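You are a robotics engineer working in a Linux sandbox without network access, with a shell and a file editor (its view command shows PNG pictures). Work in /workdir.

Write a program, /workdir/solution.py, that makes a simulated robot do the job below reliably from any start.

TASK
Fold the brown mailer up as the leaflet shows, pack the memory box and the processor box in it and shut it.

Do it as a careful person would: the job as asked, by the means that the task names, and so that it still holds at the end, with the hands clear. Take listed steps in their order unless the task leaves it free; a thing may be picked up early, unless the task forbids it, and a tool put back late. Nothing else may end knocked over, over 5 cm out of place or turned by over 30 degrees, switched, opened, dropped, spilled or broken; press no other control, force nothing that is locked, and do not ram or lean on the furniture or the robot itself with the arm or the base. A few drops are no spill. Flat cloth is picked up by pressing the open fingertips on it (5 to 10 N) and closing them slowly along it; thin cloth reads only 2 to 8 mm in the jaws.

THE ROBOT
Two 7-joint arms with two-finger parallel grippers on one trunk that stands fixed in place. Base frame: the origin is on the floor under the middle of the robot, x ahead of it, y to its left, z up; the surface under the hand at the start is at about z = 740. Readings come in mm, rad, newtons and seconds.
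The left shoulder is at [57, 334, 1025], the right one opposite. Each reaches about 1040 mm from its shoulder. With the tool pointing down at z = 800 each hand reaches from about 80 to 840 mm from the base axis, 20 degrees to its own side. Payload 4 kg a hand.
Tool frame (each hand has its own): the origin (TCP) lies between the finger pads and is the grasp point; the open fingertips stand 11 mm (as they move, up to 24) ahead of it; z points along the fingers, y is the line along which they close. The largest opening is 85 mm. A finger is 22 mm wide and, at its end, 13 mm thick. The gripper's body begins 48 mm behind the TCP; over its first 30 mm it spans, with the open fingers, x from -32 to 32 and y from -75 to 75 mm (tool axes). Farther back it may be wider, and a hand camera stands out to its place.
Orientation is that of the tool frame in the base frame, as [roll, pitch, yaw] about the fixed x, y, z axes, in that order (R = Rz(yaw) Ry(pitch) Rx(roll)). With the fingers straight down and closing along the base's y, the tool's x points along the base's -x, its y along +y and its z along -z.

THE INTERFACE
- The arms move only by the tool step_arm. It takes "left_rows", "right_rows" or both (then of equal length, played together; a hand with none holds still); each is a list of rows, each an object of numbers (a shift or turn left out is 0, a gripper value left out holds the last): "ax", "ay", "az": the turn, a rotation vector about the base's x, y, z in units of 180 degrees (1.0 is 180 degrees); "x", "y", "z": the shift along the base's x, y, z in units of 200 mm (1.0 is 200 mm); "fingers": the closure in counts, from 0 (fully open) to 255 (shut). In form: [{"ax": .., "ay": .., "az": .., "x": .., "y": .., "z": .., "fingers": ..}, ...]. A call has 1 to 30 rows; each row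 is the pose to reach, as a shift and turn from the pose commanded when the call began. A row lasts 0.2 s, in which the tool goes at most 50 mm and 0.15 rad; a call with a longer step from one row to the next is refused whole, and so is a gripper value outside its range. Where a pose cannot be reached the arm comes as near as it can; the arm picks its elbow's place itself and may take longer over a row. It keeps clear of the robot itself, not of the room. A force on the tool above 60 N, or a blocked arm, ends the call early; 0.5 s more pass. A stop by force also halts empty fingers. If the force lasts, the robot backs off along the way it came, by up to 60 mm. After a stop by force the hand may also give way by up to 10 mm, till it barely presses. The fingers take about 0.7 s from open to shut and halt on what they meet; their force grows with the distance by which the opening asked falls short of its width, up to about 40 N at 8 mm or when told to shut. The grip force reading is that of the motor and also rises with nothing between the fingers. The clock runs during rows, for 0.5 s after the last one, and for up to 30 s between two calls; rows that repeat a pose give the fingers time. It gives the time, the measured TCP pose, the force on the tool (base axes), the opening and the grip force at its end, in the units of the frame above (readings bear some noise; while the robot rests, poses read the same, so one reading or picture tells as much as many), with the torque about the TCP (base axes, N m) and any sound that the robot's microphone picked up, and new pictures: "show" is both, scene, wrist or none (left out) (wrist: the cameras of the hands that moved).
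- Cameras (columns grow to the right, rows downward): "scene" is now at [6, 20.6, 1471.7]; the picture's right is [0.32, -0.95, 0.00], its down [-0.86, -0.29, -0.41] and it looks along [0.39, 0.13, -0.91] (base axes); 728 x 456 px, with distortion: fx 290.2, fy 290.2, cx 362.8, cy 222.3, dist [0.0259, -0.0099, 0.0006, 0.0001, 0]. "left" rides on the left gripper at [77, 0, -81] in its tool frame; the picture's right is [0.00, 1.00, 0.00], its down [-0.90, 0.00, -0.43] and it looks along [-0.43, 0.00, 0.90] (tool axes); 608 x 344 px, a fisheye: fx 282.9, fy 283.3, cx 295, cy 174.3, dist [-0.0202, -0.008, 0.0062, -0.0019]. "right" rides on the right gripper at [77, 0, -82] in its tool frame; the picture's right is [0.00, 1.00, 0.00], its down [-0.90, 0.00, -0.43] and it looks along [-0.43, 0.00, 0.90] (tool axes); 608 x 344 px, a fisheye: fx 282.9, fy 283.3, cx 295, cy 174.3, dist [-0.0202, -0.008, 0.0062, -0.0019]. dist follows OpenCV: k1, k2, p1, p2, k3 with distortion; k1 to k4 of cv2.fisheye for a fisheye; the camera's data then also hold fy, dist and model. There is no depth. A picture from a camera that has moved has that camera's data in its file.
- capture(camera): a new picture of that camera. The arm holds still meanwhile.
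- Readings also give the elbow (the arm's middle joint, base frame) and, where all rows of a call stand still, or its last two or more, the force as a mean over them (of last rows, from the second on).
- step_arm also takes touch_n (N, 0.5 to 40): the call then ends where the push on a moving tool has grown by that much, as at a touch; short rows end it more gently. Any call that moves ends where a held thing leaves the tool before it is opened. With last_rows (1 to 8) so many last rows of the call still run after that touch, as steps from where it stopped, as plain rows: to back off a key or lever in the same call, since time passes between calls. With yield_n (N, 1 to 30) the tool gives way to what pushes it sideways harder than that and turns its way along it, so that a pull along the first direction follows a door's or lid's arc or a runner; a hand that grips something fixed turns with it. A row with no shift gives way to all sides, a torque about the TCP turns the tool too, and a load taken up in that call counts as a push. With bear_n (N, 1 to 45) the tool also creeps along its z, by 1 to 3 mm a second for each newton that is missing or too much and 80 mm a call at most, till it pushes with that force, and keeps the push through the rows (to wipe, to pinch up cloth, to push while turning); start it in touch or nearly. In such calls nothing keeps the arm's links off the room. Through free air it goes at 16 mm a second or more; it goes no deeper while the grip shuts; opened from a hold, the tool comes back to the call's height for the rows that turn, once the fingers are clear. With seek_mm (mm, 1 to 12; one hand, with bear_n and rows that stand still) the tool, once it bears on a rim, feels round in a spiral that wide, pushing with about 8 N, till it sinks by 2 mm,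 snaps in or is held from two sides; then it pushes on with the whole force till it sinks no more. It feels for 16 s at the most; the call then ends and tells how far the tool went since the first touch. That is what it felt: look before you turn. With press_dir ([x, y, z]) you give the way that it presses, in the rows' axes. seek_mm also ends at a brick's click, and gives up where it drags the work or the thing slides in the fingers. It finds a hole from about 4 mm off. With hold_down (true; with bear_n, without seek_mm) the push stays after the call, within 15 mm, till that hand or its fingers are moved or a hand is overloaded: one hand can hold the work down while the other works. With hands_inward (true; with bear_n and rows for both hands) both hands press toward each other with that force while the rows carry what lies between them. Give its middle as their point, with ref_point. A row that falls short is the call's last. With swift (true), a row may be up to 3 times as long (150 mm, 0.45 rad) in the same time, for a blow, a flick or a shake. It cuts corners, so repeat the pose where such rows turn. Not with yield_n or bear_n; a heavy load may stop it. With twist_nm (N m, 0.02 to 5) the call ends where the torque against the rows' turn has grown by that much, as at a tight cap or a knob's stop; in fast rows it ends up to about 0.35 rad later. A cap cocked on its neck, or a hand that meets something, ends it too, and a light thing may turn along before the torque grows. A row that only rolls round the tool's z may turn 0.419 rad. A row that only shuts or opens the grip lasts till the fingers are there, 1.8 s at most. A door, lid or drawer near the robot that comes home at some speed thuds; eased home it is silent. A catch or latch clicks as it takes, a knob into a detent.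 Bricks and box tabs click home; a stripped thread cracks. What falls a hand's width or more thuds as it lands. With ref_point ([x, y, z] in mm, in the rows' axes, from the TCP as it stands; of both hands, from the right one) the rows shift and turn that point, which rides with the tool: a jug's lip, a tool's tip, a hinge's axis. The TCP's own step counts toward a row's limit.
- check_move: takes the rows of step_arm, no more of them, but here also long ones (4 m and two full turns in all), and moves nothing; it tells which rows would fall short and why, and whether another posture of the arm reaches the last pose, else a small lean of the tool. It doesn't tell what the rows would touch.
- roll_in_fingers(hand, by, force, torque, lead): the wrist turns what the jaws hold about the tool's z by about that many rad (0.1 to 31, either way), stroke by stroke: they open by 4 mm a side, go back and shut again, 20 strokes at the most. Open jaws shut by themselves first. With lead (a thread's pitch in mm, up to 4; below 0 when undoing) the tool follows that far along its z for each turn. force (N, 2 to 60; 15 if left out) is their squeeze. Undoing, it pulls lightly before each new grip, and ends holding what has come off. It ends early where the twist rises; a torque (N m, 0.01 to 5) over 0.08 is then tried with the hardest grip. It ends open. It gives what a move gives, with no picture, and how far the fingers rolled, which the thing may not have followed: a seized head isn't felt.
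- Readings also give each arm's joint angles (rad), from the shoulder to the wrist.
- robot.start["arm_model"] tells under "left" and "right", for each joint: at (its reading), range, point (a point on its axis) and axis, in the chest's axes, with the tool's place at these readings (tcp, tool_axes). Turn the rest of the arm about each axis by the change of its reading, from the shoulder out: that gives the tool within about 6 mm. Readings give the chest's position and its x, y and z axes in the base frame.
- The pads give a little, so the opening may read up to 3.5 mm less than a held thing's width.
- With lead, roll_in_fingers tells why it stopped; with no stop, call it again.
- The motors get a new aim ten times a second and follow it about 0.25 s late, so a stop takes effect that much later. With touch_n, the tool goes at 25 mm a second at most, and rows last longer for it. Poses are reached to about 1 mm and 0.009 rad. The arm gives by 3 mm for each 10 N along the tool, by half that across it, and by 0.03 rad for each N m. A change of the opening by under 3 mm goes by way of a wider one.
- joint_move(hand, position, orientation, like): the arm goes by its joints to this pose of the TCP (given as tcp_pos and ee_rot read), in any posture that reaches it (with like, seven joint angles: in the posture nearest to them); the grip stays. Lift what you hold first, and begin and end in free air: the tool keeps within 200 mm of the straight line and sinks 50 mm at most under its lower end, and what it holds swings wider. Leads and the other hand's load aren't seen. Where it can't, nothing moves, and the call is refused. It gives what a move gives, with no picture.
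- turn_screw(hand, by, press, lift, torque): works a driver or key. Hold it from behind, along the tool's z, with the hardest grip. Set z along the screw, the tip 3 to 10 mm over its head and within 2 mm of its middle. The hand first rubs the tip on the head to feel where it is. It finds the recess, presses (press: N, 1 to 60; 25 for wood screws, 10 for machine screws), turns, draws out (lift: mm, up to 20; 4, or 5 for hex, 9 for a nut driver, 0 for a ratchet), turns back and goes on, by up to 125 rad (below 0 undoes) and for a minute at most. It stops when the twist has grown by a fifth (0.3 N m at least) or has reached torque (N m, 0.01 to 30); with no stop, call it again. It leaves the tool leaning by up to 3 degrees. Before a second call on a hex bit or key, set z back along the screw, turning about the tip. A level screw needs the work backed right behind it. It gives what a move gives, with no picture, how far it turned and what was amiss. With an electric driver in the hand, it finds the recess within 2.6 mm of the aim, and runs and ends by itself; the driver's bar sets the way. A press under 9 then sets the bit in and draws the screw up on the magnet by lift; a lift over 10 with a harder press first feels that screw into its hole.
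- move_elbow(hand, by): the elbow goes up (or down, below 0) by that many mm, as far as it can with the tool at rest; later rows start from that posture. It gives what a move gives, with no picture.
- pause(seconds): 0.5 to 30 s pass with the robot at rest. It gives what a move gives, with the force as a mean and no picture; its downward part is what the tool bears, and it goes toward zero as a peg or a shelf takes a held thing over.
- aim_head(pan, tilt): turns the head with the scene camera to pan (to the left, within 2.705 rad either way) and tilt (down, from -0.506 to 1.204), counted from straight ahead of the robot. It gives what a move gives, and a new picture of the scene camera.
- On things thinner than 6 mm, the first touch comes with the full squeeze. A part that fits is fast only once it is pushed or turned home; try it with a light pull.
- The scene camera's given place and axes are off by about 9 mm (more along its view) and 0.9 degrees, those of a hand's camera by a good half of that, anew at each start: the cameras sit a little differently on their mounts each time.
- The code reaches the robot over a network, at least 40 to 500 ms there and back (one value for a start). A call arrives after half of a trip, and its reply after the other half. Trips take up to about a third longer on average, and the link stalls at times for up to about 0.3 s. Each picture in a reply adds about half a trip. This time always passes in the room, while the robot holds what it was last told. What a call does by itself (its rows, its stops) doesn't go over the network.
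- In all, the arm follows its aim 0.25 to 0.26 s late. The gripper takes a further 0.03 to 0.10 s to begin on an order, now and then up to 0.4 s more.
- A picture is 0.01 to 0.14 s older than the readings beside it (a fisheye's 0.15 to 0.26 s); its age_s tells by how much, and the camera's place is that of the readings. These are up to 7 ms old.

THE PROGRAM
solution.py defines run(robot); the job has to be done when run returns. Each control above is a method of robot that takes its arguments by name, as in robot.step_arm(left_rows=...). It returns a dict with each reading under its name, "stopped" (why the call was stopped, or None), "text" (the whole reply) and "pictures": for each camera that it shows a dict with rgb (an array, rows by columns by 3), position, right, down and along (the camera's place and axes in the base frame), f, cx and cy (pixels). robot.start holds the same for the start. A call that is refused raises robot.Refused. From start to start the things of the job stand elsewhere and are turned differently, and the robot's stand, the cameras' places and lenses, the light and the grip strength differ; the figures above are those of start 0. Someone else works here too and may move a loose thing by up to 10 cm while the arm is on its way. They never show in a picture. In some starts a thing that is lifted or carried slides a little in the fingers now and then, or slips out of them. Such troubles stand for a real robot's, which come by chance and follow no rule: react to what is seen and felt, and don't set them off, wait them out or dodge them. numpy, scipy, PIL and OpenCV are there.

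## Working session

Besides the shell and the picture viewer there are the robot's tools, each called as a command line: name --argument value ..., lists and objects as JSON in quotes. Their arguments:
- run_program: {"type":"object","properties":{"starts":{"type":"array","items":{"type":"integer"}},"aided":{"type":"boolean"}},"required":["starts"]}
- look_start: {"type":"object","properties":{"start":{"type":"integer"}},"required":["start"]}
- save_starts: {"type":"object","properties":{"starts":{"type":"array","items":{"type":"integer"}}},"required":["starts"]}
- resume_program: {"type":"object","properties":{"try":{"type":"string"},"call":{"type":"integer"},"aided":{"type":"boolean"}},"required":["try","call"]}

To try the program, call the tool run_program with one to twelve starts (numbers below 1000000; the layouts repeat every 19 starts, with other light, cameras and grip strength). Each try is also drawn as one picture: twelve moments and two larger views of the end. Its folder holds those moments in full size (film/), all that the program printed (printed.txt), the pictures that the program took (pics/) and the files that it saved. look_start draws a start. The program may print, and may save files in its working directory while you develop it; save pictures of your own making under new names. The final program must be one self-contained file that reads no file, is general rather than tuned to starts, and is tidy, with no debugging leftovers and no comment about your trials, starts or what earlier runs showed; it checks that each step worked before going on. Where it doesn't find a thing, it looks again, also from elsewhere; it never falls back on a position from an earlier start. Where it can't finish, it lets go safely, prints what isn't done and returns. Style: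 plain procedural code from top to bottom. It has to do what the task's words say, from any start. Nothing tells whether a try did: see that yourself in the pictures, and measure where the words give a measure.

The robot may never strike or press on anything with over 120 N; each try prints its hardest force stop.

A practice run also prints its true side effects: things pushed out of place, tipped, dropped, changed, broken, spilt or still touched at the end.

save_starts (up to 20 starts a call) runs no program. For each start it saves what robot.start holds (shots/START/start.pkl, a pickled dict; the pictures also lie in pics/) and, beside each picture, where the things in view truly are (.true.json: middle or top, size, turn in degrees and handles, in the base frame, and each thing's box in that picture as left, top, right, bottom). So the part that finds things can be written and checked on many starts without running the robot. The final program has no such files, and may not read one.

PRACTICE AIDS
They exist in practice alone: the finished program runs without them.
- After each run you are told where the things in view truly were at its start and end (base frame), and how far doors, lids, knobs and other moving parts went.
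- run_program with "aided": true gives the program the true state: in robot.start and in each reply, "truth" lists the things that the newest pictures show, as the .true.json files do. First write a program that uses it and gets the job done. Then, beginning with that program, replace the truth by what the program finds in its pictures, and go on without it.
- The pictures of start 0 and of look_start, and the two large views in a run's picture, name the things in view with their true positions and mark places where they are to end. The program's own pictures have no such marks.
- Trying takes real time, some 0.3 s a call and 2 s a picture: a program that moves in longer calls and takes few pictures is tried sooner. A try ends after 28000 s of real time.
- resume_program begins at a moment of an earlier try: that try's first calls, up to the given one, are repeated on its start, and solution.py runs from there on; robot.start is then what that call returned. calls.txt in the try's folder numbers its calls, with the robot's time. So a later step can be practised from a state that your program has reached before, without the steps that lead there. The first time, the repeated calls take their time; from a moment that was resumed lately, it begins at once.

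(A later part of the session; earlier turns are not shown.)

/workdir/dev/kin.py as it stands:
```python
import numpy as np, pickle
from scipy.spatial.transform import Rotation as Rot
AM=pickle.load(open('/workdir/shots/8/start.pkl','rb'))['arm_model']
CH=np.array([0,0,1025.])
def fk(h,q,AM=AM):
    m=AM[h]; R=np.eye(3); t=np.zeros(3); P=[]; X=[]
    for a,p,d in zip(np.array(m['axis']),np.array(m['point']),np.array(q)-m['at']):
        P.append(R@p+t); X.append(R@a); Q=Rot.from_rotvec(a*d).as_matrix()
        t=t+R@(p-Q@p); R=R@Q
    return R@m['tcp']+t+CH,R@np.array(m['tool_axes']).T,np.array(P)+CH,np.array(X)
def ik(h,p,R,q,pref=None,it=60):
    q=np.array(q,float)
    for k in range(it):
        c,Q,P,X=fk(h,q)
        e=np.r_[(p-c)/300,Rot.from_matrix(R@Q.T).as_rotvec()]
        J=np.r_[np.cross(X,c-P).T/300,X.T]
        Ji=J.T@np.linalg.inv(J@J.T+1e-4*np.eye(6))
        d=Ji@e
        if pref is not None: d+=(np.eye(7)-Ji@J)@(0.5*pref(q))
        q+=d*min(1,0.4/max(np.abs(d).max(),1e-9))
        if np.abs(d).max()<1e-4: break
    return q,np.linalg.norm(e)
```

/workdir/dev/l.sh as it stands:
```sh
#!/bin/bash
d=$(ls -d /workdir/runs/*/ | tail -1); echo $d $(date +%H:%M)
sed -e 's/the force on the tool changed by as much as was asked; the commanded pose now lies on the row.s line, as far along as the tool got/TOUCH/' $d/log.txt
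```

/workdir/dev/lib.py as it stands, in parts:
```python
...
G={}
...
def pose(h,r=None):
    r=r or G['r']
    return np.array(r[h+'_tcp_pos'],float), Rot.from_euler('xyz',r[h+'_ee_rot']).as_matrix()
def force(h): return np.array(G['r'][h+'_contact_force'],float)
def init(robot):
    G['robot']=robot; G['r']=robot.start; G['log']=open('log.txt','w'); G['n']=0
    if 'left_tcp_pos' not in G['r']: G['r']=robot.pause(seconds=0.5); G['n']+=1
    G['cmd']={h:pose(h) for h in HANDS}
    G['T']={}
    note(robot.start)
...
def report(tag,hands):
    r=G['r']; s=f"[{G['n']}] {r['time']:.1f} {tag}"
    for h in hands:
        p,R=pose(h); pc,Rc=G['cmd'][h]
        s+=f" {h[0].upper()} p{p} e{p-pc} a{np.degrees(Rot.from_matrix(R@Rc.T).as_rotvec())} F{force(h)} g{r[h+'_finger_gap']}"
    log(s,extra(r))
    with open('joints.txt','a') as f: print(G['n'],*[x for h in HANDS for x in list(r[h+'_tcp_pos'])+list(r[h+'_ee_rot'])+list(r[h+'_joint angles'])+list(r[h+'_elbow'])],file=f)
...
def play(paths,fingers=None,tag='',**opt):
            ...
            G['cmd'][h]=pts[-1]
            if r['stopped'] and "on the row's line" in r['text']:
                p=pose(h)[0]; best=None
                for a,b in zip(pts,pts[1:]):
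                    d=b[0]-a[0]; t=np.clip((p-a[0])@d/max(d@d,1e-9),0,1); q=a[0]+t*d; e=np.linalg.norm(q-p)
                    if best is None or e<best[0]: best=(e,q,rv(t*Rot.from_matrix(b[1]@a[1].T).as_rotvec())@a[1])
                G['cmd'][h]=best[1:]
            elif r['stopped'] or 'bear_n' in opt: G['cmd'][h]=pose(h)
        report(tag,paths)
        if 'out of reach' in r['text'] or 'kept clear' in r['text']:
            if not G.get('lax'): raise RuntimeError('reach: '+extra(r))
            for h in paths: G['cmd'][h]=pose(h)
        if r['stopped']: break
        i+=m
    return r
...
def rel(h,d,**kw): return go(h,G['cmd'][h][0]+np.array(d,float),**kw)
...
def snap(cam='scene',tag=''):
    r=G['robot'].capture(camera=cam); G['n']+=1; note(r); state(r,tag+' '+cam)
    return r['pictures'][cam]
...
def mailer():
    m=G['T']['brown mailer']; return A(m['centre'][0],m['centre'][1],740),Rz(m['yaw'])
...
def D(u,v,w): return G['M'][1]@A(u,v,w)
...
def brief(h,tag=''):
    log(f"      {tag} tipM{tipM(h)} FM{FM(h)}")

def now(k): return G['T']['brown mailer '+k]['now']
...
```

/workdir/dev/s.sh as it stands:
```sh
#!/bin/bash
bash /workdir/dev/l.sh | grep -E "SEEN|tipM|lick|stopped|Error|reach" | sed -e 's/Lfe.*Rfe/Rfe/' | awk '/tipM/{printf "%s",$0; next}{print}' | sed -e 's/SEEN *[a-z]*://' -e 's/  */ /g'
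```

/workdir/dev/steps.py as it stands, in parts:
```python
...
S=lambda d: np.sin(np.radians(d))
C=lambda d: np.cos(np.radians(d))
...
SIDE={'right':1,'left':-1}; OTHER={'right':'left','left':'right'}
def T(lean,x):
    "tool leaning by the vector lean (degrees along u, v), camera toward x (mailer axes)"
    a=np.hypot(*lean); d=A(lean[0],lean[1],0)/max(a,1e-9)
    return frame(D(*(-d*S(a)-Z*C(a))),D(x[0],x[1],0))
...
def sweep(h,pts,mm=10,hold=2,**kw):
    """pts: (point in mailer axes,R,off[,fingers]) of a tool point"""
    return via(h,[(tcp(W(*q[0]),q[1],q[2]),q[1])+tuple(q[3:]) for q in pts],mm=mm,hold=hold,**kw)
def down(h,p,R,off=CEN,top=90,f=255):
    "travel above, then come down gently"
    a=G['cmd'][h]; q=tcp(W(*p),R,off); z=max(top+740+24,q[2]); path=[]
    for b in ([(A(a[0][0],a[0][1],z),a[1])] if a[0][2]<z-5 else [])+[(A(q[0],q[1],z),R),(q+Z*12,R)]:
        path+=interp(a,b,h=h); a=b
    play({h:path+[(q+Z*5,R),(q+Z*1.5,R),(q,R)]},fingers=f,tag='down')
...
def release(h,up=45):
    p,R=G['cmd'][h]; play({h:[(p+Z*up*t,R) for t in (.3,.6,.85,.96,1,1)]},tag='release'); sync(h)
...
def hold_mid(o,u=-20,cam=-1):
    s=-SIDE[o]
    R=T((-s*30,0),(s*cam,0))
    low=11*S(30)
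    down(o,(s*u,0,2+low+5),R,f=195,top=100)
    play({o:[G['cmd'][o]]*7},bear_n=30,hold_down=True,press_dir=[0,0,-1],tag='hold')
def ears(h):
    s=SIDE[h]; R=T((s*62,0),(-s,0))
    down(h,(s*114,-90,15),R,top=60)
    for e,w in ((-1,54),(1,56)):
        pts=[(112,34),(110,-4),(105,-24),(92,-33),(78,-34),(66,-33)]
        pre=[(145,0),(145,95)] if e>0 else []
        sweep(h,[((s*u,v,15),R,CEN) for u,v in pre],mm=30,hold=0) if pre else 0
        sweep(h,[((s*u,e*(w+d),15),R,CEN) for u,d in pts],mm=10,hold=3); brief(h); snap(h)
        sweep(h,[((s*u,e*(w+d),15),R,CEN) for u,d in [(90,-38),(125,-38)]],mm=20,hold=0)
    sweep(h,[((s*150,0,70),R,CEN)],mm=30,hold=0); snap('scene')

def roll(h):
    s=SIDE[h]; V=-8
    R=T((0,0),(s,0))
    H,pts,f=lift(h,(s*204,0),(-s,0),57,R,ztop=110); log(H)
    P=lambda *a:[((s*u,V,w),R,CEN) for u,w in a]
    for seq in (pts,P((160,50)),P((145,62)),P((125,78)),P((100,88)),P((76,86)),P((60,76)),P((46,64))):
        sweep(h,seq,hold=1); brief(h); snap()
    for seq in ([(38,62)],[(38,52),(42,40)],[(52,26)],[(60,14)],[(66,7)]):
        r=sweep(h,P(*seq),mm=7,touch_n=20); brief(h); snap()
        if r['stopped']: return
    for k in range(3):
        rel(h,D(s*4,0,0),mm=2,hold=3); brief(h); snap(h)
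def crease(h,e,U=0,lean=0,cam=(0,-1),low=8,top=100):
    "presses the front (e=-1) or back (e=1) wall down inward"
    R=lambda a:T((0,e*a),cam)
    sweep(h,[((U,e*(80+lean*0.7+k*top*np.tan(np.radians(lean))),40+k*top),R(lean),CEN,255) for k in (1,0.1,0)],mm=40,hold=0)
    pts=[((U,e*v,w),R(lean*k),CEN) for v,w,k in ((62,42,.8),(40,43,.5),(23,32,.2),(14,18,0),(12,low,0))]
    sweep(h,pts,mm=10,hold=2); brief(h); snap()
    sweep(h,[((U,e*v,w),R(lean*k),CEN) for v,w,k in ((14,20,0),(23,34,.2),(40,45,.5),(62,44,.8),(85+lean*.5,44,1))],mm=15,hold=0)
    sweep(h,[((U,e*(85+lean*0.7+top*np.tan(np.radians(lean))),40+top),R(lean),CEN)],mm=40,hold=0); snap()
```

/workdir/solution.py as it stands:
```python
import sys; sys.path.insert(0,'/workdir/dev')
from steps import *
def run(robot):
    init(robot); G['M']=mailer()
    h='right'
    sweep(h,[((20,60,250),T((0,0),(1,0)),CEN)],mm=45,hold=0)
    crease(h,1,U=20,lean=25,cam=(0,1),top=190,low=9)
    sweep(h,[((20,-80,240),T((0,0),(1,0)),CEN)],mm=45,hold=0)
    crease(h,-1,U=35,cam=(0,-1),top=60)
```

```bash
cd /workdir && bash dev/l.sh | cut -c1-200
```

```text
/workdir/runs/033_start10/ 10:48
[1] 119.5  R p[ 384.4 -184.2 1010.9] e[-0.2 -1.2 -3. ] a[ 0.2 -0.   0.1] F[0.1 0.5 0.4] g51.7 
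[2] 124.2  R p[ 435.7 -184.6  801.9] e[ 3.5 -0.7  0.2] a[-0.1  0.1 -0. ] F[0.8 0.3 0.6] g0.0 
[3] 127.8  R p[ 346.6 -183.   785.1] e[10.  -0.8 12.2] a[ 0.1 -0.8 -0. ] F[ 5.1 -4.5 30.3] g0.0 
       tipM[20.6 22.3 21.2] FM[ 4.4  5.2 30.3]
[4] SEEN  scene: ([325.0, -162.0, 741.0], -91.0, 0) F=74 B=154 Lid=-0 Lfe=-9 Lbe=-25 Low=-0 Lwt=3 Liw=0 Lwg=1 Rbe=-24 Row=0 Rwg=0
[5] 130.6  R p[ 437.2 -185.7  805.6] e[ 5.  -1.8 -0.1] a[-0.2 -0.2 -0.1] F[0.6 0.1 0.9] g0.0 
[6] 132.6  R p[ 527.4 -184.   993.2] e[1.6 1.5 1.5] a[-0.2 -0.3 -0. ] F[ 1.2  0.2 -0.5] g0.0 
[7] SEEN  scene: ([325.0, -162.0, 741.0], -91.0, 0) F=67 B=80 Lid=0 Tk=-45 Lfe=-9 Lbe=-12 Low=-0 Lwt=3 Liw=0 Lwg=1 Rfe=-9 Rwg=0
[8] 136.2  R p[ 247.7 -181.  1004.9] e[ 3.  -0.4  1. ] a[-0.  -0.1 -0.1] F[0.3 0.3 0.3] g0.0 
[9] 141.7  R p[ 247.8 -191.7  917. ] e[ 3.3 -1.9 -0.7] a[-0.1  0.1  0.1] F[0.2 0.1 0.1] g0.0 
[10] 146.0  R p[ 249.  -197.   803.3] e[ 4.6 -1.4 -0.6] a[ 0.1  0.2 -0.1] F[ 0.  -0.9 -0.6] g0.0 
[11] 149.4  R p[ 315.4 -197.9  771.8] e[ 3.  -1.1 -0.1] a[ 0.1  0.1 -0.1] F[ 0.5  0.2 -0.4] g0.0 
       tipM[36.  -9.   7.9] FM[-0.2  0.5 -0.4]
[12] SEEN  scene: ([325.0, -162.0, 741.0], -91.0, 0) F=60 B=80 Lid=0 Lfe=-6 Lbe=-12 Low=-0 Lwt=3 Liw=0 Rfe=-6 Rbe=-11 Row=0 Rwt=-0
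[13] 152.0  R p[ 244.1 -197.9  807.1] e[ 4.7 -2.4 -0.8] a[ 0.1 -0.  -0.1] F[ 1.1 -0.5  0. ] g0.0 
[14] 153.0  R p[ 243.7 -198.   863. ] e[ 4.3 -2.5 -0.9] a[ 0.1  0.1 -0.1] F[-0.3  0.1 -0.1] g0.0 
[15] SEEN  scene: ([325.0, -163.0, 741.0], -91.0, 0) F=60 B=80 Lid=0 Lfe=-6 Lbe=-12 Low=-0 Lwt=3 Liw=0 Lwg=1 Rfe=-6 Row=0 Rwg=0
```

```bash
cd /workdir && for i in 002 003 004 014 015 016; do echo "== $i"; cat runs/${i}_*/solution.py | cut -c1-170 | tail -n +3 | head -24; done 2>/dev/null | head -120
```

```text
== 002

def pose(r,h):
    return np.array(r[h+'_tcp_pos'],float), Rot.from_euler('xyz',r[h+'_ee_rot']).as_matrix()
def frame(z,x):
    z=np.array(z,float); z/=np.linalg.norm(z); x=np.array(x,float); x-=z*(x@z); x/=np.linalg.norm(x)
    return np.c_[x,np.cross(z,x),z]
def run(robot):
    print(os.getcwd(), os.listdir('.'), os.path.exists('/workdir/tmp'), dir(robot))
    r=robot.start
    print(r.keys())
    def go(h,p,R,show=None,f=None):
        nonlocal r
        p0,R0=pose(r,h)
        d=np.array(p)-p0; w=Rot.from_matrix(R@R0.T).as_rotvec()
        n=int(max(np.linalg.norm(d)/45,np.linalg.norm(w)/0.14))+1
        rows=[dict(x=d[0]*k/n/200,y=d[1]*k/n/200,z=d[2]*k/n/200,ax=w[0]*k/n/np.pi,ay=w[1]*k/n/np.pi,az=w[2]*k/n/np.pi) for k in list(range(1,n+1))+[n]]
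        if f is not None:
            for q in rows: q['fingers']=f
        r=robot.step_arm(**{h+'_rows':rows})
        print(r['text'])
    def camera_at(h,c,look,up):
        a=np.array(look,float); a/=np.linalg.norm(a)
        d=-np.array(up,float); d-=a*(d@a); d/=np.linalg.norm(d)
        C=np.c_[np.cross(d,a),d,a]
== 003
def run(robot):
    init(robot)
    h='left'
    P=A(530,230,0)
    for f in (255,0):
        for ax,ang in [('x',0),('x',10),('x',25),('x',45),('x',-25),('y',-20),('y',-45)]:
            if f==0 and ang not in (0,25,45): continue
            R=DOWN@(Rx(ang) if ax=='x' else Ry(ang))
            if ax=='x' and ang==45: R=Rz(0)@R
            z0=785 if f==255 else 765+abs(ang)*0.9
            go(h,P+A(0,0,830),R,fingers=f)
            go(h,P+A(0,0,z0),R,fingers=f)
            log('---',f,ax,ang)
            go(h,P+A(0,0,z0-40),R,mm=2,touch_n=3,tag='touch')
            pause(hands=[h])
            rel(h,[0,0,20],hold=2,tag='up')
    go(h,P+A(0,0,1000),DOWN)
== 004
def run(robot):
    init(robot)
    robot.aim_head(pan=-0.1,tilt=1.1); G['n']+=1
    G['M']=mailer()
    h='right'
    R=Rz(35)@DOWN
    go(h,W(0,0,100),R,fingers=0)
    go(h,W(0,0,20))
    go(h,W(0,0,5),mm=3,touch_n=3,tag='touch')
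    a=G['cmd'][h]; b=(A(350,-60,a[0][2]),DOWN)
    play({h:[a]*4+interp(a,b,mm=8,rad=0.06)+[b]*2},bear_n=10,tag='drag')
    rel(h,[0,-150,150])
    remail()
    # hold with left
    Rl=frame(D(0.5,0,-1),D(0,1,0))
    go('left',tcp(W(-50,20,80),Rl),Rl,fingers=255)
    go('left',tcp(W(-50,20,12),Rl))
    go('left',tcp(W(-50,20,-5),Rl),mm=3,touch_n=3,tag='touch')
    play({'left':[G['cmd']['left']]*4},bear_n=15,hold_down=True,tag='hold')
    Rr=frame([0,0,-1],D(0,-1,0))
    go(h,tcp(W(40,-106.3-11-5,60),Rr),Rr,fingers=255)
    go(h,tcp(W(40,-106.3-11-5,8),Rr))
    rel(h,[0,0,-14],mm=2,touch_n=2,tag='table')
    rel(h,D(0,12,0.3),mm=1,touch_n=3,tag='edge')
== 014
def run(robot):
    init(robot)
    snap('scene'); G['M']=mailer()
    h='right'; U=30
    R=frame([0,0,-1],D(0,-1,0))
    Rl=frame(D(0.0,-0.5,-1),D(0,1,0))
    go(h,tcp(W(U,-160,160),R),R,fingers=255)
    go('left',tcp(W(U-20,40,160),Rl),Rl,fingers=255)
    hold('left',U-20,40,Rl)
    edge_lift(h,(U,-106.3),(0,1),55,(6,14,25,42),R); snap('right')
    R=frame(D(0,0.6,-1),D(0,-1,0))
    def at(v,z): return tcp(W(U,v,z),R,(-11,0,TIP))
    def mv(v,z,s=True):
        go(h,at(-51.2+v,z),R,mm=5,hold=5); log('   ',v,z,FM(h))
        if s: snap('right')
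    rel(h,D(0,-20,0))
    mv(-70,40); mv(-62,13,0)
    def pol(a,r=40): return -r*np.cos(np.radians(a)),r*np.sin(np.radians(a))+1
    mv(*pol(18),0); mv(*pol(40),0); mv(*pol(60)); mv(*pol(22))
    for A_ in (90,120,150):
        for a in range(60,A_,30): mv(*pol(a),0)
        mv(*pol(A_,40 if A_<140 else 48))
        for a in range(A_-30,60,-30): mv(*pol(a,45),0)
        mv(*pol(30))
== 015
def run(robot):
    init(robot)
    snap('scene'); G['M']=mailer()
    h='right'; U=30
    R=frame([0,0,-1],D(0,-1,0))
    Rl=frame(D(0.0,-0.5,-1),D(0,1,0))
    go(h,tcp(W(U,-160,160),R),R,fingers=255)
    go('left',tcp(W(U-20,40,160),Rl),Rl,fingers=255)
    hold('left',U-20,40,Rl)
    edge_lift(h,(U,-106.3),(0,1),55,(6,14,25,42),R); snap('right')
    R=frame(D(0,0.6,-1),D(0,-1,0))
    def at(v,z): return tcp(W(U,v,z),R,(-11,0,TIP))
    def mv(v,z,s=True):
        go(h,at(-51.2+v,z),R,mm=5,hold=5); log('   ',A(v,z),FM(h))
        if s: snap('right')
    if now('front wall')<20: return
    rel(h,D(0,-20,0))
    mv(-70,40); mv(-62,13,0)
    def pol(a,r=40): return -r*np.cos(np.radians(a)),r*np.sin(np.radians(a))+1
    mv(*pol(18),0); mv(*pol(40),0); mv(*pol(60)); mv(*pol(22))
    for A_ in (90,120,150):
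        for a in range(60,A_,30): mv(*pol(a),0)
        mv(*pol(A_,40 if A_<140 else 48))
        for a in range(A_-30,60,-30): mv(*pol(a,45),0)
== 016
def run(robot):
```

```bash
cd /workdir && head -12 runs/004_start0/log.txt | cut -c1-220; grep -l drag runs/*/solution.py; for i in 005 018 019; do echo == $i; grep -iE "drag|SEEN" runs/${i}_*/log.txt | head -4 | cut -c1-200; done
```

```text
[2] 3.1  R p[383.1 -88.6 842.2] e[ 0.1 -1.6  2.2] a[0.1 0.1 0.1] F[ 0.8 -1.1 -0.3] g85.1 
[3] 4.0  R p[382.1 -86.7 759.3] e[-0.9  0.3 -0.7] a[ 0.   0.3 -0. ] F[-0.3 -0.5 -0.8] g85.1 
[4] 5.6 touch R p[382.7 -86.5 752.8] e[-0.3  0.5  7.8] a[ 0.   0.1 -0. ] F[-0.4  0.5  0.8] g85.1 stopped in row 5 (right hand): the force on the tool changed by as much as was asked; the commanded pose now lies on the ro
[5] 9.6 drag R p[353.4 -60.3 751.9] e[ 3.4 -0.3 -0.9] a[-0.2 -0.5  0.3] F[ 3.  -1.9 10.6] g86.0 
[6] 11.1  R p[ 350.  -210.1  896.8] e[-3.4  0.2 -5.1] a[ 0.5  0.2 -0.1] F[ 0.2 -0.3  0.2] g85.3 
[7] SEEN  scene: ([355.0, -75.0, 741.0], -64.0, 0) F=0 B=0 Lid=-0 Lfe=0 Lbe=0 Low=-0 Rfe=0 Rbe=0 Row=0 Rwt=-0 Riw=-0 Rwg=0
[8] 15.6  L p[375.6  56.5 888.7] e[29.2 68.2 47.3] a[-2.2  8.5 35.5] F[ 0.5 -0.7  1.1] g0.1 left hand out of reach, approached as far as the arm can: row 16 (row 16: joint 7 at its end (1 is at the shoulder); short by 14
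[9] 16.5  L p[373.3  56.9 819. ] e[26.9 68.6 45.6] a[-2.2  8.5 35.6] F[-0.6  0.   0.1] g0.1 
[10] 18.3 touch L p[374.6  56.7 802.6] e[28.2 68.4 46.2] a[-2.1  8.6 35.6] F[-0.2 -0.5 -0.3] g0.1 
[11] 19.6 hold L p[380.6  50.7 784.5] e[34.2 62.4 28.1] a[-2.2  8.6 35.6] F[ 0.5  0.7 -0.5] g0.1 
[12] 21.0  R p[ 257.3 -164.1  817.3] e[-5.3  0.5 -6.6] a[-0.3  0.4 -0.1] F[-0.7  0.4  0.3] g0.0 
[13] 22.0  R p[ 258.9 -165.8  766.7] e[-3.7 -1.2 -5.2] a[-0.2  0.6 -0.3] F[-0.6 -0.1  0.5] g0.0 
runs/004_start0/solution.py
runs/005_start0/solution.py
== 005
[6] 8.6 drag R p[382.9 -85.5 753. ] e[ 32.9 -25.5   0.7] a[-0.  -0.6 33.6] F[-0.5 -0.9  1.4] g85.1 stops so far: 1, the hardest at 60 N | stopped in row 3 (right hand): the force on the tool passed it
[9] SEEN  scene: ([382.0, -87.0, 741.0], -55.0, 0) F=1 B=-0 Lid=0 Lfe=0 Low=0 Rfe=0 Rbe=0 Row=0 Rwt=-0 Riw=-0 Rwg=0
[21] SEEN  right: ([384.0, -87.0, 741.0], -54.0, 0) F=0 B=0 Lid=-0 Lfe=0 Lbe=0 Low=0 Lwt=-0 Liw=-0 Lwg=0 Rfe=0 Row=0 Rwt=-0
[22] SEEN  left: ([384.0, -87.0, 741.0], -54.0, 0) F=0 B=0 Lid=-0 Lfe=0 Lbe=0 Low=0 Lwt=-0 Liw=-0 Lwg=0 Rfe=0 Row=0 Rwt=-0
== 018
[12] SEEN  right: ([456.0, -90.0, 741.0], 176.0, 0) F=78 B=-0 Lid=0 Tk=30 Lbe=0 Low=0 Lwt=-0 Lwg=1 Rbe=0 Row=0 Rwt=-0 Rwg=1
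[17] SEEN  scene: ([456.0, -89.0, 742.0], 176.0, 0) F=77 B=12 Lid=10 Tk=39 Lbe=0 Lwg=1 Rfe=-9 Rbe=0 Row=-1 Rwt=-0 Riw=1 Rwg=0
[19] SEEN  scene: ([456.0, -89.0, 741.0], 176.0, 0) F=77 B=14 Lid=41 Tk=50 Lbe=0 Lwg=1 Rfe=-9 Rbe=0 Row=-0 Rwt=-1 Riw=1 Rwg=0
[21] SEEN  scene: ([456.0, -89.0, 741.0], 176.0, 0) F=77 B=3 Lid=135 Tk=30 Lbe=0 Lwg=1 Rfe=-9 Rbe=0 Row=-0 Rwt=-1 Riw=1 Rwg=0
== 019
[13] SEEN  right: ([456.0, -90.0, 741.0], 176.0, 0) F=78 B=-0 Lid=0 Tk=5 Lbe=0 Low=0 Lwt=-0 Lwg=0 Rbe=0 Row=0 Rwt=-0 Rwg=0
[15] SEEN  right: ([456.0, -90.0, 741.0], 176.0, 0) F=78 B=-0 Lid=0 Tk=5 Lbe=0 Low=0 Lwt=-0 Lwg=0 Rbe=0 Row=0 Rwt=-0 Rwg=0
```

```bash
cd /workdir && python3 - <<'E'
s=open('dev/steps.py').read()
a=s.index("def crease(")
s=s[:a]+'''def crease(h,e,U=0,lean=0,cam=(0,-1),top=100):
    "presses the front (e=-1) or back (e=1) wall down inward"
    R=lambda a:T((0,e*a),cam); k0=np.tan(np.radians(lean))
    come=[((U,e*(98+lean*0.4+k*top*k0),38+k*top),R(lean),CEN,255) for k in (1,0.1,0)]
    pts=[((U,e*v,w),R(lean*k),CEN) for v,w,k in ((62,40,.8),(42,41,.55),(28,32,.3),(24,24,.1),(23,19,0))]
    sweep(h,come,mm=40,hold=0)
    sweep(h,pts,mm=10,hold=2); brief(h); snap()
    sweep(h,pts[-2::-1]+come[:1:-1],mm=15,hold=0)
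    sweep(h,come[:1],mm=40,hold=0); snap()
'''
s=s.replace("(78,-34),(66,-33)]","(76,-32),(62,-29)]")
s=s.replace("""    for seq in (pts,P((160,50)),P((145,62)),P((125,78)),P((100,88)),P((76,86)),P((60,76)),P((46,64))):""","""    for seq in (pts+P((160,50),(145,62),(125,78)),P((100,88),(76,86),(60,76),(46,64))):""")
s=s.replace("[(38,62)],[(38,52),(42,40)],[(52,26)],[(60,14)],[(66,7)]","[(38,62),(38,52),(42,40)],[(50,26)],[(57,15)],[(63,9)]")
s=s.replace("rel(h,D(s*4,0,0),mm=2,hold=3)","rel(h,D(s*3,0,0),mm=2,hold=3)")
open('dev/steps.py','w').write(s)
E
cat > solution.py <<'E'
import sys; sys.path.insert(0,'/workdir/dev')
from steps import *
def run(robot):
    init(robot); G['M']=mailer()
    h='right'
    sweep(h,[((20,60,250),T((0,0),(1,0)),CEN),((20,200,230),T((0,30),(0,1)),CEN)],mm=45,hold=0)
    crease(h,1,U=20,lean=36,cam=(0,1),top=130)
    sweep(h,[((20,200,240),T((0,20),(0,1)),CEN),((20,-80,240),T((0,0),(1,0)),CEN)],mm=45,hold=0)
    crease(h,-1,U=35,cam=(1,0) if 0 else (0,-1),top=60)
    release('left'); sweep(h,[((200,-60,130),T((30,0),(0,1)),CEN)],mm=45)
    hold_mid('left',u=-30)
    ears('right')
    rel('right',[0,-40,60])
    roll('right')
E
sed -i "s/| sed -e 's\/Lfe.\*Rfe\/Rfe\/'/| sed -e 's\/ L[a-z][a-z]=-\\\\?[01] \/ \/g; s\/ L[a-z][a-z]=-\\\\?[01] \/ \/g'/" dev/s.sh; cat dev/s.sh
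```

```text
#!/bin/bash
bash /workdir/dev/l.sh | grep -E "SEEN|tipM|lick|stopped|Error|reach" | sed -e 's/ L[a-z][a-z]=-\?[01] / /g; s/ L[a-z][a-z]=-\?[01] / /g' | awk '/tipM/{printf "%s",$0; next}{print}' | sed -e 's/SEEN *[a-z]*://' -e 's/  */ /g'
```

resume_program --try "023_start10" --call 49 --aided true

```text
start 10: the program ran to its end; ended at 226 s after 55 calls; force stops 0; side effects: mailer is still touched; picture: runs/034_start10/film.png
truly, at the start (base frame, mm): brown mailer middle [455.0, -89.0, 741.0], turned 176.0 degrees; memory box middle [321.0, 141.0, 748.0], turned -135.0 degrees; brown mailer inside top [454.0, -93.0, 742.0], turned 176.0 degrees; processor box middle [457.0, 129.0, 748.0], turned -18.0 degrees; key switch middle [439.0, 274.0, 756.0], turned -90.0 degrees; key switch middle [439.0, 316.0, 756.0], turned -90.0 degrees; small knob middle [483.0, 402.0, 748.0], turned -90.0 degrees; key switch middle [395.0, 274.0, 756.0], turned -90.0 degrees; key switch middle [395.0, 316.0, 756.0], turned -90.0 degrees; rubber stamp middle [635.0, 115.0, 779.0], turned -100.0 degrees; leaflet middle [737.0, 460.0, 873.0], turned -90.0 degrees; switch holder middle [373.0, 295.0, 747.0], turned -90.0 degrees; small knob middle [483.0, 460.0, 748.0], turned -90.0 degrees; brown mailer lid middle [444.0, -245.0, 741.0], turned to -0.0 degrees (shut 90.0, open 0.0); key switch middle [351.0, 274.0, 756.0], turned -90.0 degrees; key switch middle [351.0, 316.0, 756.0], turned -90.0 degrees
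truly, at the end (base frame, mm): brown mailer middle [329.0, -162.0, 741.0], turned -89.0 degrees; memory box middle [321.0, 141.0, 748.0], turned -135.0 degrees; brown mailer inside top [333.0, -162.0, 742.0], turned -89.0 degrees; processor box middle [457.0, 129.0, 748.0], turned -18.0 degrees; brown mailer right front ear middle [290.0, -257.0, 772.0], turned to 59.3 degrees (shut 90.0, open 0.0); brown mailer right back ear middle [369.0, -251.0, 772.0], turned to 73.3 degrees (shut 90.0, open 0.0); brown mailer right outer wall middle [331.0, -276.0, 741.0], turned to 0.0 degrees (shut 90.0, open 0.0); brown mailer back wall middle [388.0, -161.0, 768.0], turned to 72.9 degrees (shut 90.0, open 0.0); brown mailer front wall middle [270.0, -163.0, 767.0], turned to 73.0 degrees (shut 90.0, open 0.0); brown mailer left outer wall middle [327.0, -48.0, 741.0], turned to 0.0 degrees (shut 90.0, open 0.0); brown mailer right wall top middle [331.0, -307.0, 741.0], turned to 0.1 degrees (shut 90.0, open 0.0); brown mailer left back ear middle [387.0, -56.0, 766.0], turned to -0.8 degrees (shut 90.0, open 0.0); brown mailer left front ear middle [265.0, -58.0, 765.0], turned to -9.7 degrees (shut 90.0, open 0.0); brown mailer right inner wall middle [331.0, -330.0, 759.0], turned to 40.3 degrees (shut 90.0, open 0.0); brown mailer left wall top middle [327.0, -18.0, 741.0], turned to 1.1 degrees (shut 90.0, open 0.0); brown mailer lid middle [411.0, -161.0, 842.0], turned to 0.0 degrees (shut 90.0, open 0.0)
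truly, parts that move: brown mailer lid turns from 90 (shut) to 0 (open) degrees: -0 at the start, -0 to 1.3 on the way, 0 at the end; brown mailer left wall top turns from 90 (shut) to 0 (open) degrees: 2.9 at the start, 1.1 to 2.9 on the way, 1.1 at the end; brown mailer left outer wall turns from 90 (shut) to 0 (open) degrees: -0.2 at the start, -0.2 to -0 on the way, 0 at the end; brown mailer left inner wall turns from 90 (shut) to 0 (open) degrees: 0 at the start, 0 to 0 on the way, 0 at the end; brown mailer left front ear turns from 90 (shut) to 0 (open) degrees: -9.1 at the start, -20.7 to -9.1 on the way, -9.7 at the end; brown mailer left back ear turns from 90 (shut) to 0 (open) degrees: -1.3 at the start, -11.5 to -0.8 on the way, -0.8 at the end; brown mailer tuck flap turns from 90 (shut) to 0 (open) degrees: -3.2 at the start, -3.4 to -3.2 on the way, -3.4 at the end; brown mailer left lid wing turns from 90 (shut) to 0 (open) degrees: 1.2 at the start, 0.6 to 1.2 on the way, 0.6 at the end
```

```bash
cd /workdir && bash dev/s.sh
```

```text
 tipM[20.6 30.1 22.3] FM[1.1 3.2 7.9][4] ([325.0, -162.0, 741.0], -91.0, 0) F=78 B=148 Lfe=-9 Lbe=-12 Lwt=3 Rbe=-10 Row=0 Rwg=0
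[7] ([325.0, -162.0, 741.0], -91.0, 0) F=78 B=78 Tk=-3 Lfe=-9 Lwt=3 Rwg=0
 tipM[ 37. -21.2 25.6] FM[ 4.2 -4.1 24.5][12] ([325.0, -162.0, 741.0], -91.0, 0) F=149 B=77 Lfe=-21 Lwt=3 Rfe=-14 Rbe=-1 Row=0 Rwt=-0
[15] ([325.0, -163.0, 741.0], -91.0, 0) F=83 B=77 Lfe=-10 Lwt=3 Rfe=-9 Row=0 Rwg=0
 tipM[ 63.2 -22. 14.3] FM[-0. 0.5 -0.1][23] ([329.0, -161.0, 741.0], -89.0, 0) F=76 B=76 Lfe=-10 Rfe=145 Rbe=-1 Row=0 Rwt=1 Riw=-0
 tipM[62.9 31.9 14.8] FM[ 0.8 -0.1 0. ][27] ([329.0, -162.0, 741.0], -89.0, 0) F=75 B=74 Lfe=-10 Rfe=76 Rbe=139 Row=0 Rwt=1 Riw=-0 Rwg=0
[30] ([329.0, -162.0, 741.0], -89.0, 0) F=73 B=73 Lfe=-10 Rfe=59 Rbe=73 Row=0 Rwt=1 Riw=-0
[34] 201.0 table R p[ 323.4 -383.4 763.8] e[ 2.3 -0.4 0. ] a[ 0.1 -0.1 -0.2] F[-0.5 0.4 -0.4] g0.1 stopped in row 5 (right hand): TOUCH
 tipM[213.8 3.8 1.6] FM[ 6.3 -0.2 0.4] tipM[213.6 3.7 1.8] FM[11.1 -1. -0.4] tipM[207.8 3.5 25.9] FM[11.8 -0.9 4.7] tipM[125.5 -4.7 79. ] FM[ 0.3 -0.4 0. ][39] ([329.0, -162.0, 741.0], -89.0, 0) F=73 B=73 Lfe=-10 Rfe=59 Rbe=73 Row=0 Rwt=0 Riw=40 Rwg=0
 tipM[46.8 -4.6 65. ] FM[-0. 0.2 0.7][41] ([329.0, -162.0, 741.0], -89.0, 0) F=73 B=73 Lfe=-10 Lwg=1 Rfe=59 Rbe=73 Row=0 Rwg=0
 tipM[42.4 -5.2 40.1] FM[-0.2 0.8 0.1][43] ([329.0, -162.0, 741.0], -89.0, 0) F=73 B=73 Lfe=-10 Rfe=59 Rbe=73 Row=0 Rwt=0 Rwg=0
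 tipM[50.8 -5.1 27.4] FM[ 1.4 -0.8 -0.2][45] ([329.0, -162.0, 741.0], -89.0, 0) F=73 B=73 Lfe=-10 Rfe=59 Rbe=73 Row=0 Rwt=0 Rwg=0
 tipM[57.8 -5.8 15.6] FM[0.6 0.5 0.2][47] ([329.0, -162.0, 741.0], -89.0, 0) F=73 B=73 Lfe=-10 Rfe=59 Rbe=73 Row=0 Rwt=0 Riw=40
 tipM[63.8 -4.7 9.3] FM[0.2 0.5 0.2][49] ([329.0, -162.0, 741.0], -89.0, 0) F=73 B=73 Lfe=-10 Rfe=59 Rbe=73 Row=0 Rwt=0 Riw=40
 tipM[66.2 -3.8 8.9] FM[ 0.5 0. -0.1][51] ([329.0, -162.0, 741.0], -89.0, 0) F=73 B=73 Lfe=-10 Rfe=59 Rbe=73 Row=0 Rwt=0 Riw=40
 tipM[69.2 -4.3 9.1] FM[-0.2 0.4 -0.4][53] ([329.0, -162.0, 741.0], -89.0, 0) F=73 B=73 Lfe=-10 Rfe=59 Rbe=73 Row=0 Rwt=0 Riw=40
 tipM[72.3 -4.7 9.6] FM[-0.1 0.7 -0.7][55] ([329.0, -162.0, 741.0], -89.0, 0) F=73 B=73 Lfe=-10 Rfe=59 Rbe=73 Row=0 Rwt=0 Riw=40
```

```bash
cd /workdir && grep -n "hold L" runs/034_start10/log.txt | cut -c1-80; python3 - <<'E'
s=open('dev/lib.py').read()
s=s.replace("        report(tag,paths)\n","""        report(tag,paths)
        for h,v in paths.items():
            if not r['stopped'] and not opt and i+m==n and n>1 and np.linalg.norm(v[-1][0]-v[-2][0])<2 and np.linalg.norm(force(h))<1.8:
                G['cmd'][h]=(G['cmd'][h][0]+0.7*(pose(h)[0]-G['cmd'][h][0]),G['cmd'][h][1])
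""")
open('dev/lib.py','w').write(s)
s=open('dev/steps.py').read()
s=s.replace("[(90,-38),(125,-38)]","[(90,-31),(125,-31)]")
a=s.index("    sweep(h,pts+P") if "    sweep(h,pts+P" in s else s.index("    for seq in (pts+P"); b=s.index("    for seq in ([(38,62)")
s=s[:a]+'''    def pt(th,be,d,lean):
        ph=th+be
        return ((s*(85.7+56*C(th)+5*C(th+12)+d*C(ph)+S(ph)),V*min(1,th/45),1+56*S(th)+5*S(th+12)+d*S(ph)-C(ph)),T((s*lean,0),(s,0)),NX)
    for seq in (pts[:2]+[(pts[2][0],T((s*10,0),(s,0)),NX),pt(3,52,47,25),pt(10,58,45,32)],[pt(30,60,45,25),pt(50,62,45,16),pt(70,64,45,8),pt(86,70,45,0)],P((46,64))):
        sweep(h,seq,hold=1); brief(h); snap()
    if now('right outer wall' if s>0 else 'left outer wall')<70: return
'''+s[b:]
open('dev/steps.py','w').write(s)
E
cat > solution.py <<'E'
import sys; sys.path.insert(0,'/workdir/dev')
from steps import *
def run(robot):
    init(robot); G['M']=mailer()
    ears('right')
    rel('right',[0,-40,60])
    roll('right')
E
```

```text
22:[20] 170.4 hold L p[ 327.9 -120.5  767.6] e[0. 0. 0.] a[0. 0. 0.] F[-1.7  5.9
```

resume_program --try "034_start10" --call 69 --aided true

```text
start 10: the program ran to its end; ended at 218 s after 25 calls; force stops 0; side effects: mailer is still touched; picture: runs/035_start10/film.png
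truly, at the start (base frame, mm): brown mailer middle [455.0, -89.0, 741.0], turned 176.0 degrees; memory box middle [321.0, 141.0, 748.0], turned -135.0 degrees; brown mailer inside top [454.0, -93.0, 742.0], turned 176.0 degrees; processor box middle [457.0, 129.0, 748.0], turned -18.0 degrees; key switch middle [439.0, 274.0, 756.0], turned -90.0 degrees; key switch middle [439.0, 316.0, 756.0], turned -90.0 degrees; small knob middle [483.0, 402.0, 748.0], turned -90.0 degrees; key switch middle [395.0, 274.0, 756.0], turned -90.0 degrees; key switch middle [395.0, 316.0, 756.0], turned -90.0 degrees; rubber stamp middle [635.0, 115.0, 779.0], turned -100.0 degrees; leaflet middle [737.0, 460.0, 873.0], turned -90.0 degrees; switch holder middle [373.0, 295.0, 747.0], turned -90.0 degrees; small knob middle [483.0, 460.0, 748.0], turned -90.0 degrees; brown mailer lid middle [444.0, -245.0, 741.0], turned to -0.0 degrees (shut 90.0, open 0.0); key switch middle [351.0, 274.0, 756.0], turned -90.0 degrees; key switch middle [351.0, 316.0, 756.0], turned -90.0 degrees
truly, at the end (base frame, mm): brown mailer middle [338.0, -147.0, 741.0], turned -84.0 degrees; memory box middle [321.0, 141.0, 748.0], turned -135.0 degrees; brown mailer inside top [342.0, -147.0, 742.0], turned -84.0 degrees; processor box middle [457.0, 129.0, 748.0], turned -18.0 degrees; brown mailer front wall middle [283.0, -153.0, 768.0], turned to 82.5 degrees (shut 90.0, open 0.0); brown mailer back wall middle [397.0, -142.0, 768.0], turned to 72.7 degrees (shut 90.0, open 0.0); brown mailer right front ear middle [309.0, -248.0, 769.0], turned to 50.0 degrees (shut 90.0, open 0.0); brown mailer left outer wall middle [327.0, -34.0, 741.0], turned to 0.2 degrees (shut 90.0, open 0.0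); brown mailer left front ear middle [270.0, -48.0, 767.0], turned to -9.7 degrees (shut 90.0, open 0.0); brown mailer left back ear middle [386.0, -37.0, 766.0], turned to -0.8 degrees (shut 90.0, open 0.0); brown mailer right outer wall middle [348.0, -261.0, 741.0], turned to 0.1 degrees (shut 90.0, open 0.0); brown mailer lid middle [420.0, -139.0, 842.0], turned to 0.2 degrees (shut 90.0, open 0.0); brown mailer right back ear middle [407.0, -247.0, 766.0], turned to -0.8 degrees (shut 90.0, open 0.0); brown mailer right lid wing middle [429.0, -237.0, 843.0], turned to 0.2 degrees (shut 90.0, open 0.0); brown mailer left wall top middle [324.0, -4.0, 741.0], turned to 0.8 degrees (shut 90.0, open 0.0); brown mailer right wall top middle [351.0, -291.0, 741.0], turned to -1.1 degrees (shut 90.0, open 0.0)
truly, parts that move: brown mailer lid turns from 90 (shut) to 0 (open) degrees: -0 at the start, -0 to 1.3 on the way, 0.2 at the end; brown mailer left wall top turns from 90 (shut) to 0 (open) degrees: 2.9 at the start, 0.8 to 2.9 on the way, 0.8 at the end; brown mailer left outer wall turns from 90 (shut) to 0 (open) degrees: -0.2 at the start, -0.2 to 0.2 on the way, 0.2 at the end; brown mailer left inner wall turns from 90 (shut) to 0 (open) degrees: 0 at the start, 0 to 0 on the way, 0 at the end; brown mailer left front ear turns from 90 (shut) to 0 (open) degrees: -9.1 at the start, -20.3 to -9.1 on the way, -9.7 at the end; brown mailer left back ear turns from 90 (shut) to 0 (open) degrees: -1.3 at the start, -11.2 to -0.8 on the way, -0.8 at the end; brown mailer tuck flap turns from 90 (shut) to 0 (open) degrees: -3.2 at the start, -3.4 to -3.2 on the way, -3.4 at the end; brown mailer left lid wing turns from 90 (shut) to 0 (open) degrees: 1.2 at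 the start, 1.1 to 1.2 on the way, 1.1 at the end
```

```bash
cd /workdir && bash dev/s.sh
```

```text
 tipM[ 75.5 -22.1 15.8] FM[29.1 -5.3 3. ][3] ([341.0, -142.0, 741.0], -83.0, 0) F=92 B=73 Lfe=-10 Rfe=95 Rbe=-1 Row=0 Rwt=1 Riw=0
 tipM[62.6 28.9 15.6] FM[0.2 1.6 1.3][7] ([338.0, -146.0, 741.0], -84.0, 0) F=86 B=73 Lfe=-10 Rfe=91 Rbe=-1 Row=0 Rwt=1 Riw=0 Rwg=0
[10] ([338.0, -146.0, 741.0], -85.0, 0) F=82 B=73 Lfe=-10 Lwg=1 Rfe=50 Row=0 Rwt=1 Riw=0
[14] 200.8 table R p[ 319.9 -382. 763.9] e[-0.7 0.2 0. ] a[-0.1 -0. 0.1] F[-0.3 0.2 0.1] g0.0 stopped in row 5 (right hand): TOUCH
 tipM[210.1 0.2 1.5] FM[ 0.4 -0.6 -0.1] tipM[205.4 -0. 1.6] FM[-0.5 0.4 0.3] tipM[201.4 0.2 0.9] FM[ 0.9 -0.2 0.2] tipM[200.6 0.1 1. ] FM[12.3 2. -0.5] tipM[194.2 -0.9 25.9] FM[11.6 -1.1 4.9] tipM[172.4 -0.6 47.8] FM[-0.5 -0.4 0.6][21] ([338.0, -147.0, 741.0], -85.0, 0) F=82 B=73 Lfe=-10 Lwg=1 Rfe=50 Row=0 Rwt=-1 Riw=13
 tipM[58.5 -9.1 80.7] FM[0.1 0.5 0.2][23] ([338.0, -147.0, 741.0], -84.0, 0) F=82 B=73 Lfe=-10 Rfe=50 Rbe=-1 Row=0 Rwt=-1 Rwg=0
 tipM[45.2 -8.2 63.7] FM[0.1 0.9 0.1][25] ([338.0, -147.0, 741.0], -84.0, 0) F=82 B=73 Lfe=-10 Rfe=50 Rbe=-1 Row=0 Rwt=-1 Rwg=0
```

```bash
cd /workdir && head -8 runs/035_start10/log.txt | cut -c1-220; ls runs/035_start10/pics runs/035_start10/film | tr '\n' ' '; python3 dev/m.py -c 2 right | cut -c1-200
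```

```text
[1] 174.7 down R p[ 233.  -294.9  764.6] e[ 0.3 -0.4 -1.6] a[-0.1  0.   0.1] F[-0.2  0.9  0. ] g0.0 
[2] 178.8  R p[ 301.1 -257.1  767.3] e[  2.5 -13.4   1.1] a[-0.7 -0.  -0.3] F[ -5.8 -29.    3. ] g0.0 
       tipM[ 75.5 -22.1  15.8] FM[29.1 -5.3  3. ]
[3] SEEN  right: ([341.0, -142.0, 741.0], -83.0, 0) F=92 B=73 Lid=0 Lfe=-10 Lbe=-1 Low=0 Lwt=1 Rfe=95 Rbe=-1 Row=0 Rwt=1 Riw=0
[4] 180.4  R p[ 300.3 -308.2  767.8] e[ 0.8 -1.5  1.6] a[-0. -0.  0.] F[ 0.7 -0.2  0.4] g0.0 
[5] 182.2  R p[ 416.  -327.7  766.6] e[-1.1  1.   0.4] a[-0.   0.1  0.3] F[ 0.3 -0.4 -0.4] g0.0 
[6] 187.0  R p[ 352.5 -245.2  766.9] e[ 2.  -0.6  0.7] a[-0.1 -0.   0.1] F[ 1.6 -0.2  1.3] g0.0 
       tipM[62.6 28.9 15.6] FM[0.2 1.6 1.3]
runs/035_start10/film: 00_119s.png 01_128s.png 02_149s.png 03_158s.png 04_168s.png 05_179s.png 06_190s.png 07_201s.png 08_212s.png 09_212s.png 10_218s.png 11_218s.png  runs/035_start10/pics: 100_right.json 100_right.png 104_right.json 104_right.png 108_scene.json 108_scene.png 121_scene.json 121_scene.png 123_scene.json 123_scene.png 125_scene.json 125_scene.png ['100_right.png', '104_right.png'] (1216, 344)
```

View /workdir/tmp/a.png

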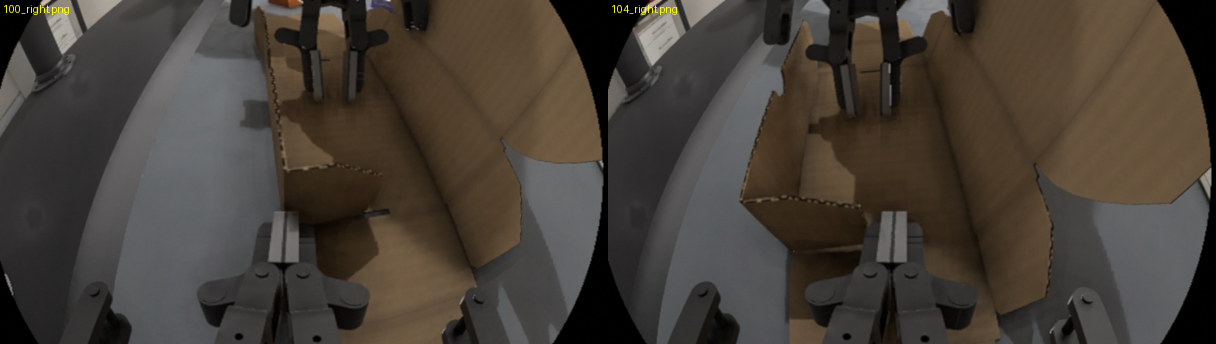

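```bash
cd /workdir && python3 - <<'E'
s=open('dev/steps.py').read()
a=s.index("def ears("); b=s.index("def roll(")
s=s[:a]+'''def ears(h):
    s=SIDE[h]; R=T((s*62,0),(-s,0))
    down(h,(s*122,-88,15),R,top=60)
    for e,w in ((-1,54),(1,55)):
        P=lambda *a:[((s*u,e*(w-d),15),R,CEN) for u,d in a]
        sweep(h,P((145,30),(145,-30),(122,-32)) if e>0 else P((122,-24)),mm=30,hold=0)
        r=sweep(h,P((122,-13),(118,7),(106,23),(90,31),(76,32),(62,29)),mm=10,hold=2,touch_n=6); brief(h); snap(h)
        if r['stopped']: raise RuntimeError('ear')
        sweep(h,P((90,31),(130,31)),mm=20,hold=0)
    sweep(h,[((s*160,15,70),R,CEN)],mm=30,hold=0); snap('scene')
'''+s[b:]
open('dev/steps.py','w').write(s)
E
sed -i "s/init(robot); G\['M'\]=mailer()/init(robot); remail()/" solution.py
```

```text
(no output)
```

resume_program --try "034_start10" --call 69 --aided true

```text
start 10: the program ran to its end; ended at 216 s after 24 calls; force stops 0; side effects: mailer is still touched; picture: runs/036_start10/film.png
truly, at the start (base frame, mm): brown mailer middle [455.0, -89.0, 741.0], turned 176.0 degrees; memory box middle [321.0, 141.0, 748.0], turned -135.0 degrees; brown mailer inside top [454.0, -93.0, 742.0], turned 176.0 degrees; processor box middle [457.0, 129.0, 748.0], turned -18.0 degrees; key switch middle [439.0, 274.0, 756.0], turned -90.0 degrees; key switch middle [439.0, 316.0, 756.0], turned -90.0 degrees; small knob middle [483.0, 402.0, 748.0], turned -90.0 degrees; key switch middle [395.0, 274.0, 756.0], turned -90.0 degrees; key switch middle [395.0, 316.0, 756.0], turned -90.0 degrees; rubber stamp middle [635.0, 115.0, 779.0], turned -100.0 degrees; leaflet middle [737.0, 460.0, 873.0], turned -90.0 degrees; switch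 holder middle [373.0, 295.0, 747.0], turned -90.0 degrees; small knob middle [483.0, 460.0, 748.0], turned -90.0 degrees; brown mailer lid middle [444.0, -245.0, 741.0], turned to -0.0 degrees (shut 90.0, open 0.0); key switch middle [351.0, 274.0, 756.0], turned -90.0 degrees; key switch middle [351.0, 316.0, 756.0], turned -90.0 degrees
truly, at the end (base frame, mm): brown mailer middle [326.0, -162.0, 741.0], turned -91.0 degrees; memory box middle [321.0, 141.0, 748.0], turned -135.0 degrees; brown mailer inside top [330.0, -162.0, 742.0], turned -91.0 degrees; processor box middle [457.0, 129.0, 748.0], turned -18.0 degrees; brown mailer back wall middle [386.0, -163.0, 767.0], turned to 70.3 degrees (shut 90.0, open 0.0); brown mailer front wall middle [267.0, -161.0, 768.0], turned to 73.8 degrees (shut 90.0, open 0.0); brown mailer right front ear middle [286.0, -251.0, 772.0], turned to 73.5 degrees (shut 90.0, open 0.0); brown mailer left outer wall middle [328.0, -48.0, 741.0], turned to 0.0 degrees (shut 90.0, open 0.0); brown mailer right back ear middle [364.0, -252.0, 773.0], turned to 74.3 degrees (shut 90.0, open 0.0); brown mailer left back ear middle [388.0, -58.0, 766.0], turned to -0.8 degrees (shut 90.0, open 0.0); brown mailer left front ear middle [266.0, -56.0, 765.0], turned to -9.7 degrees (shut 90.0, open 0.0); brown mailer lid middle [412.0, -164.0, 841.0], turned to 0.7 degrees (shut 90.0, open 0.0); brown mailer left wall top middle [329.0, -18.0, 741.0], turned to 1.2 degrees (shut 90.0, open 0.0); brown mailer right lid wing middle [410.0, -262.0, 842.0], turned to 0.2 degrees (shut 90.0, open 0.0); brown mailer right outer wall middle [323.0, -276.0, 741.0], turned to 0.4 degrees (shut 90.0, open 0.0); brown mailer left lid wing middle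 [414.0, -66.0, 842.0], turned to 1.0 degrees (shut 90.0, open 0.0)
truly, parts that move: brown mailer lid turns from 90 (shut) to 0 (open) degrees: -0 at the start, -0 to 0.8 on the way, 0.7 at the end; brown mailer back wall turns from 90 (shut) to 0 (open) degrees: 76.4 at the start, 70.3 to 76.4 on the way, 70.3 at the end; brown mailer front wall turns from 90 (shut) to 0 (open) degrees: 82.3 at the start, 73.8 to 82.3 on the way, 73.8 at the end; brown mailer left outer wall turns from 90 (shut) to 0 (open) degrees: 0 at the start, 0 to 0 on the way, 0 at the end; brown mailer left back ear turns from 90 (shut) to 0 (open) degrees: -0.8 at the start, -0.8 to -0.8 on the way, -0.8 at the end; brown mailer left front ear turns from 90 (shut) to 0 (open) degrees: -9.7 at the start, -9.7 to -9.7 on the way, -9.7 at the end; brown mailer left wall top turns from 90 (shut) to 0 (open) degrees: 1.3 at the start, 1.2 to 1.3 on the way, 1.2 at the end; brown mailer left lid wing turns from 90 (shut) to 0 (open) degrees: 1.2 at the start, 1 to 1.2 on the way, 1 at the end
```

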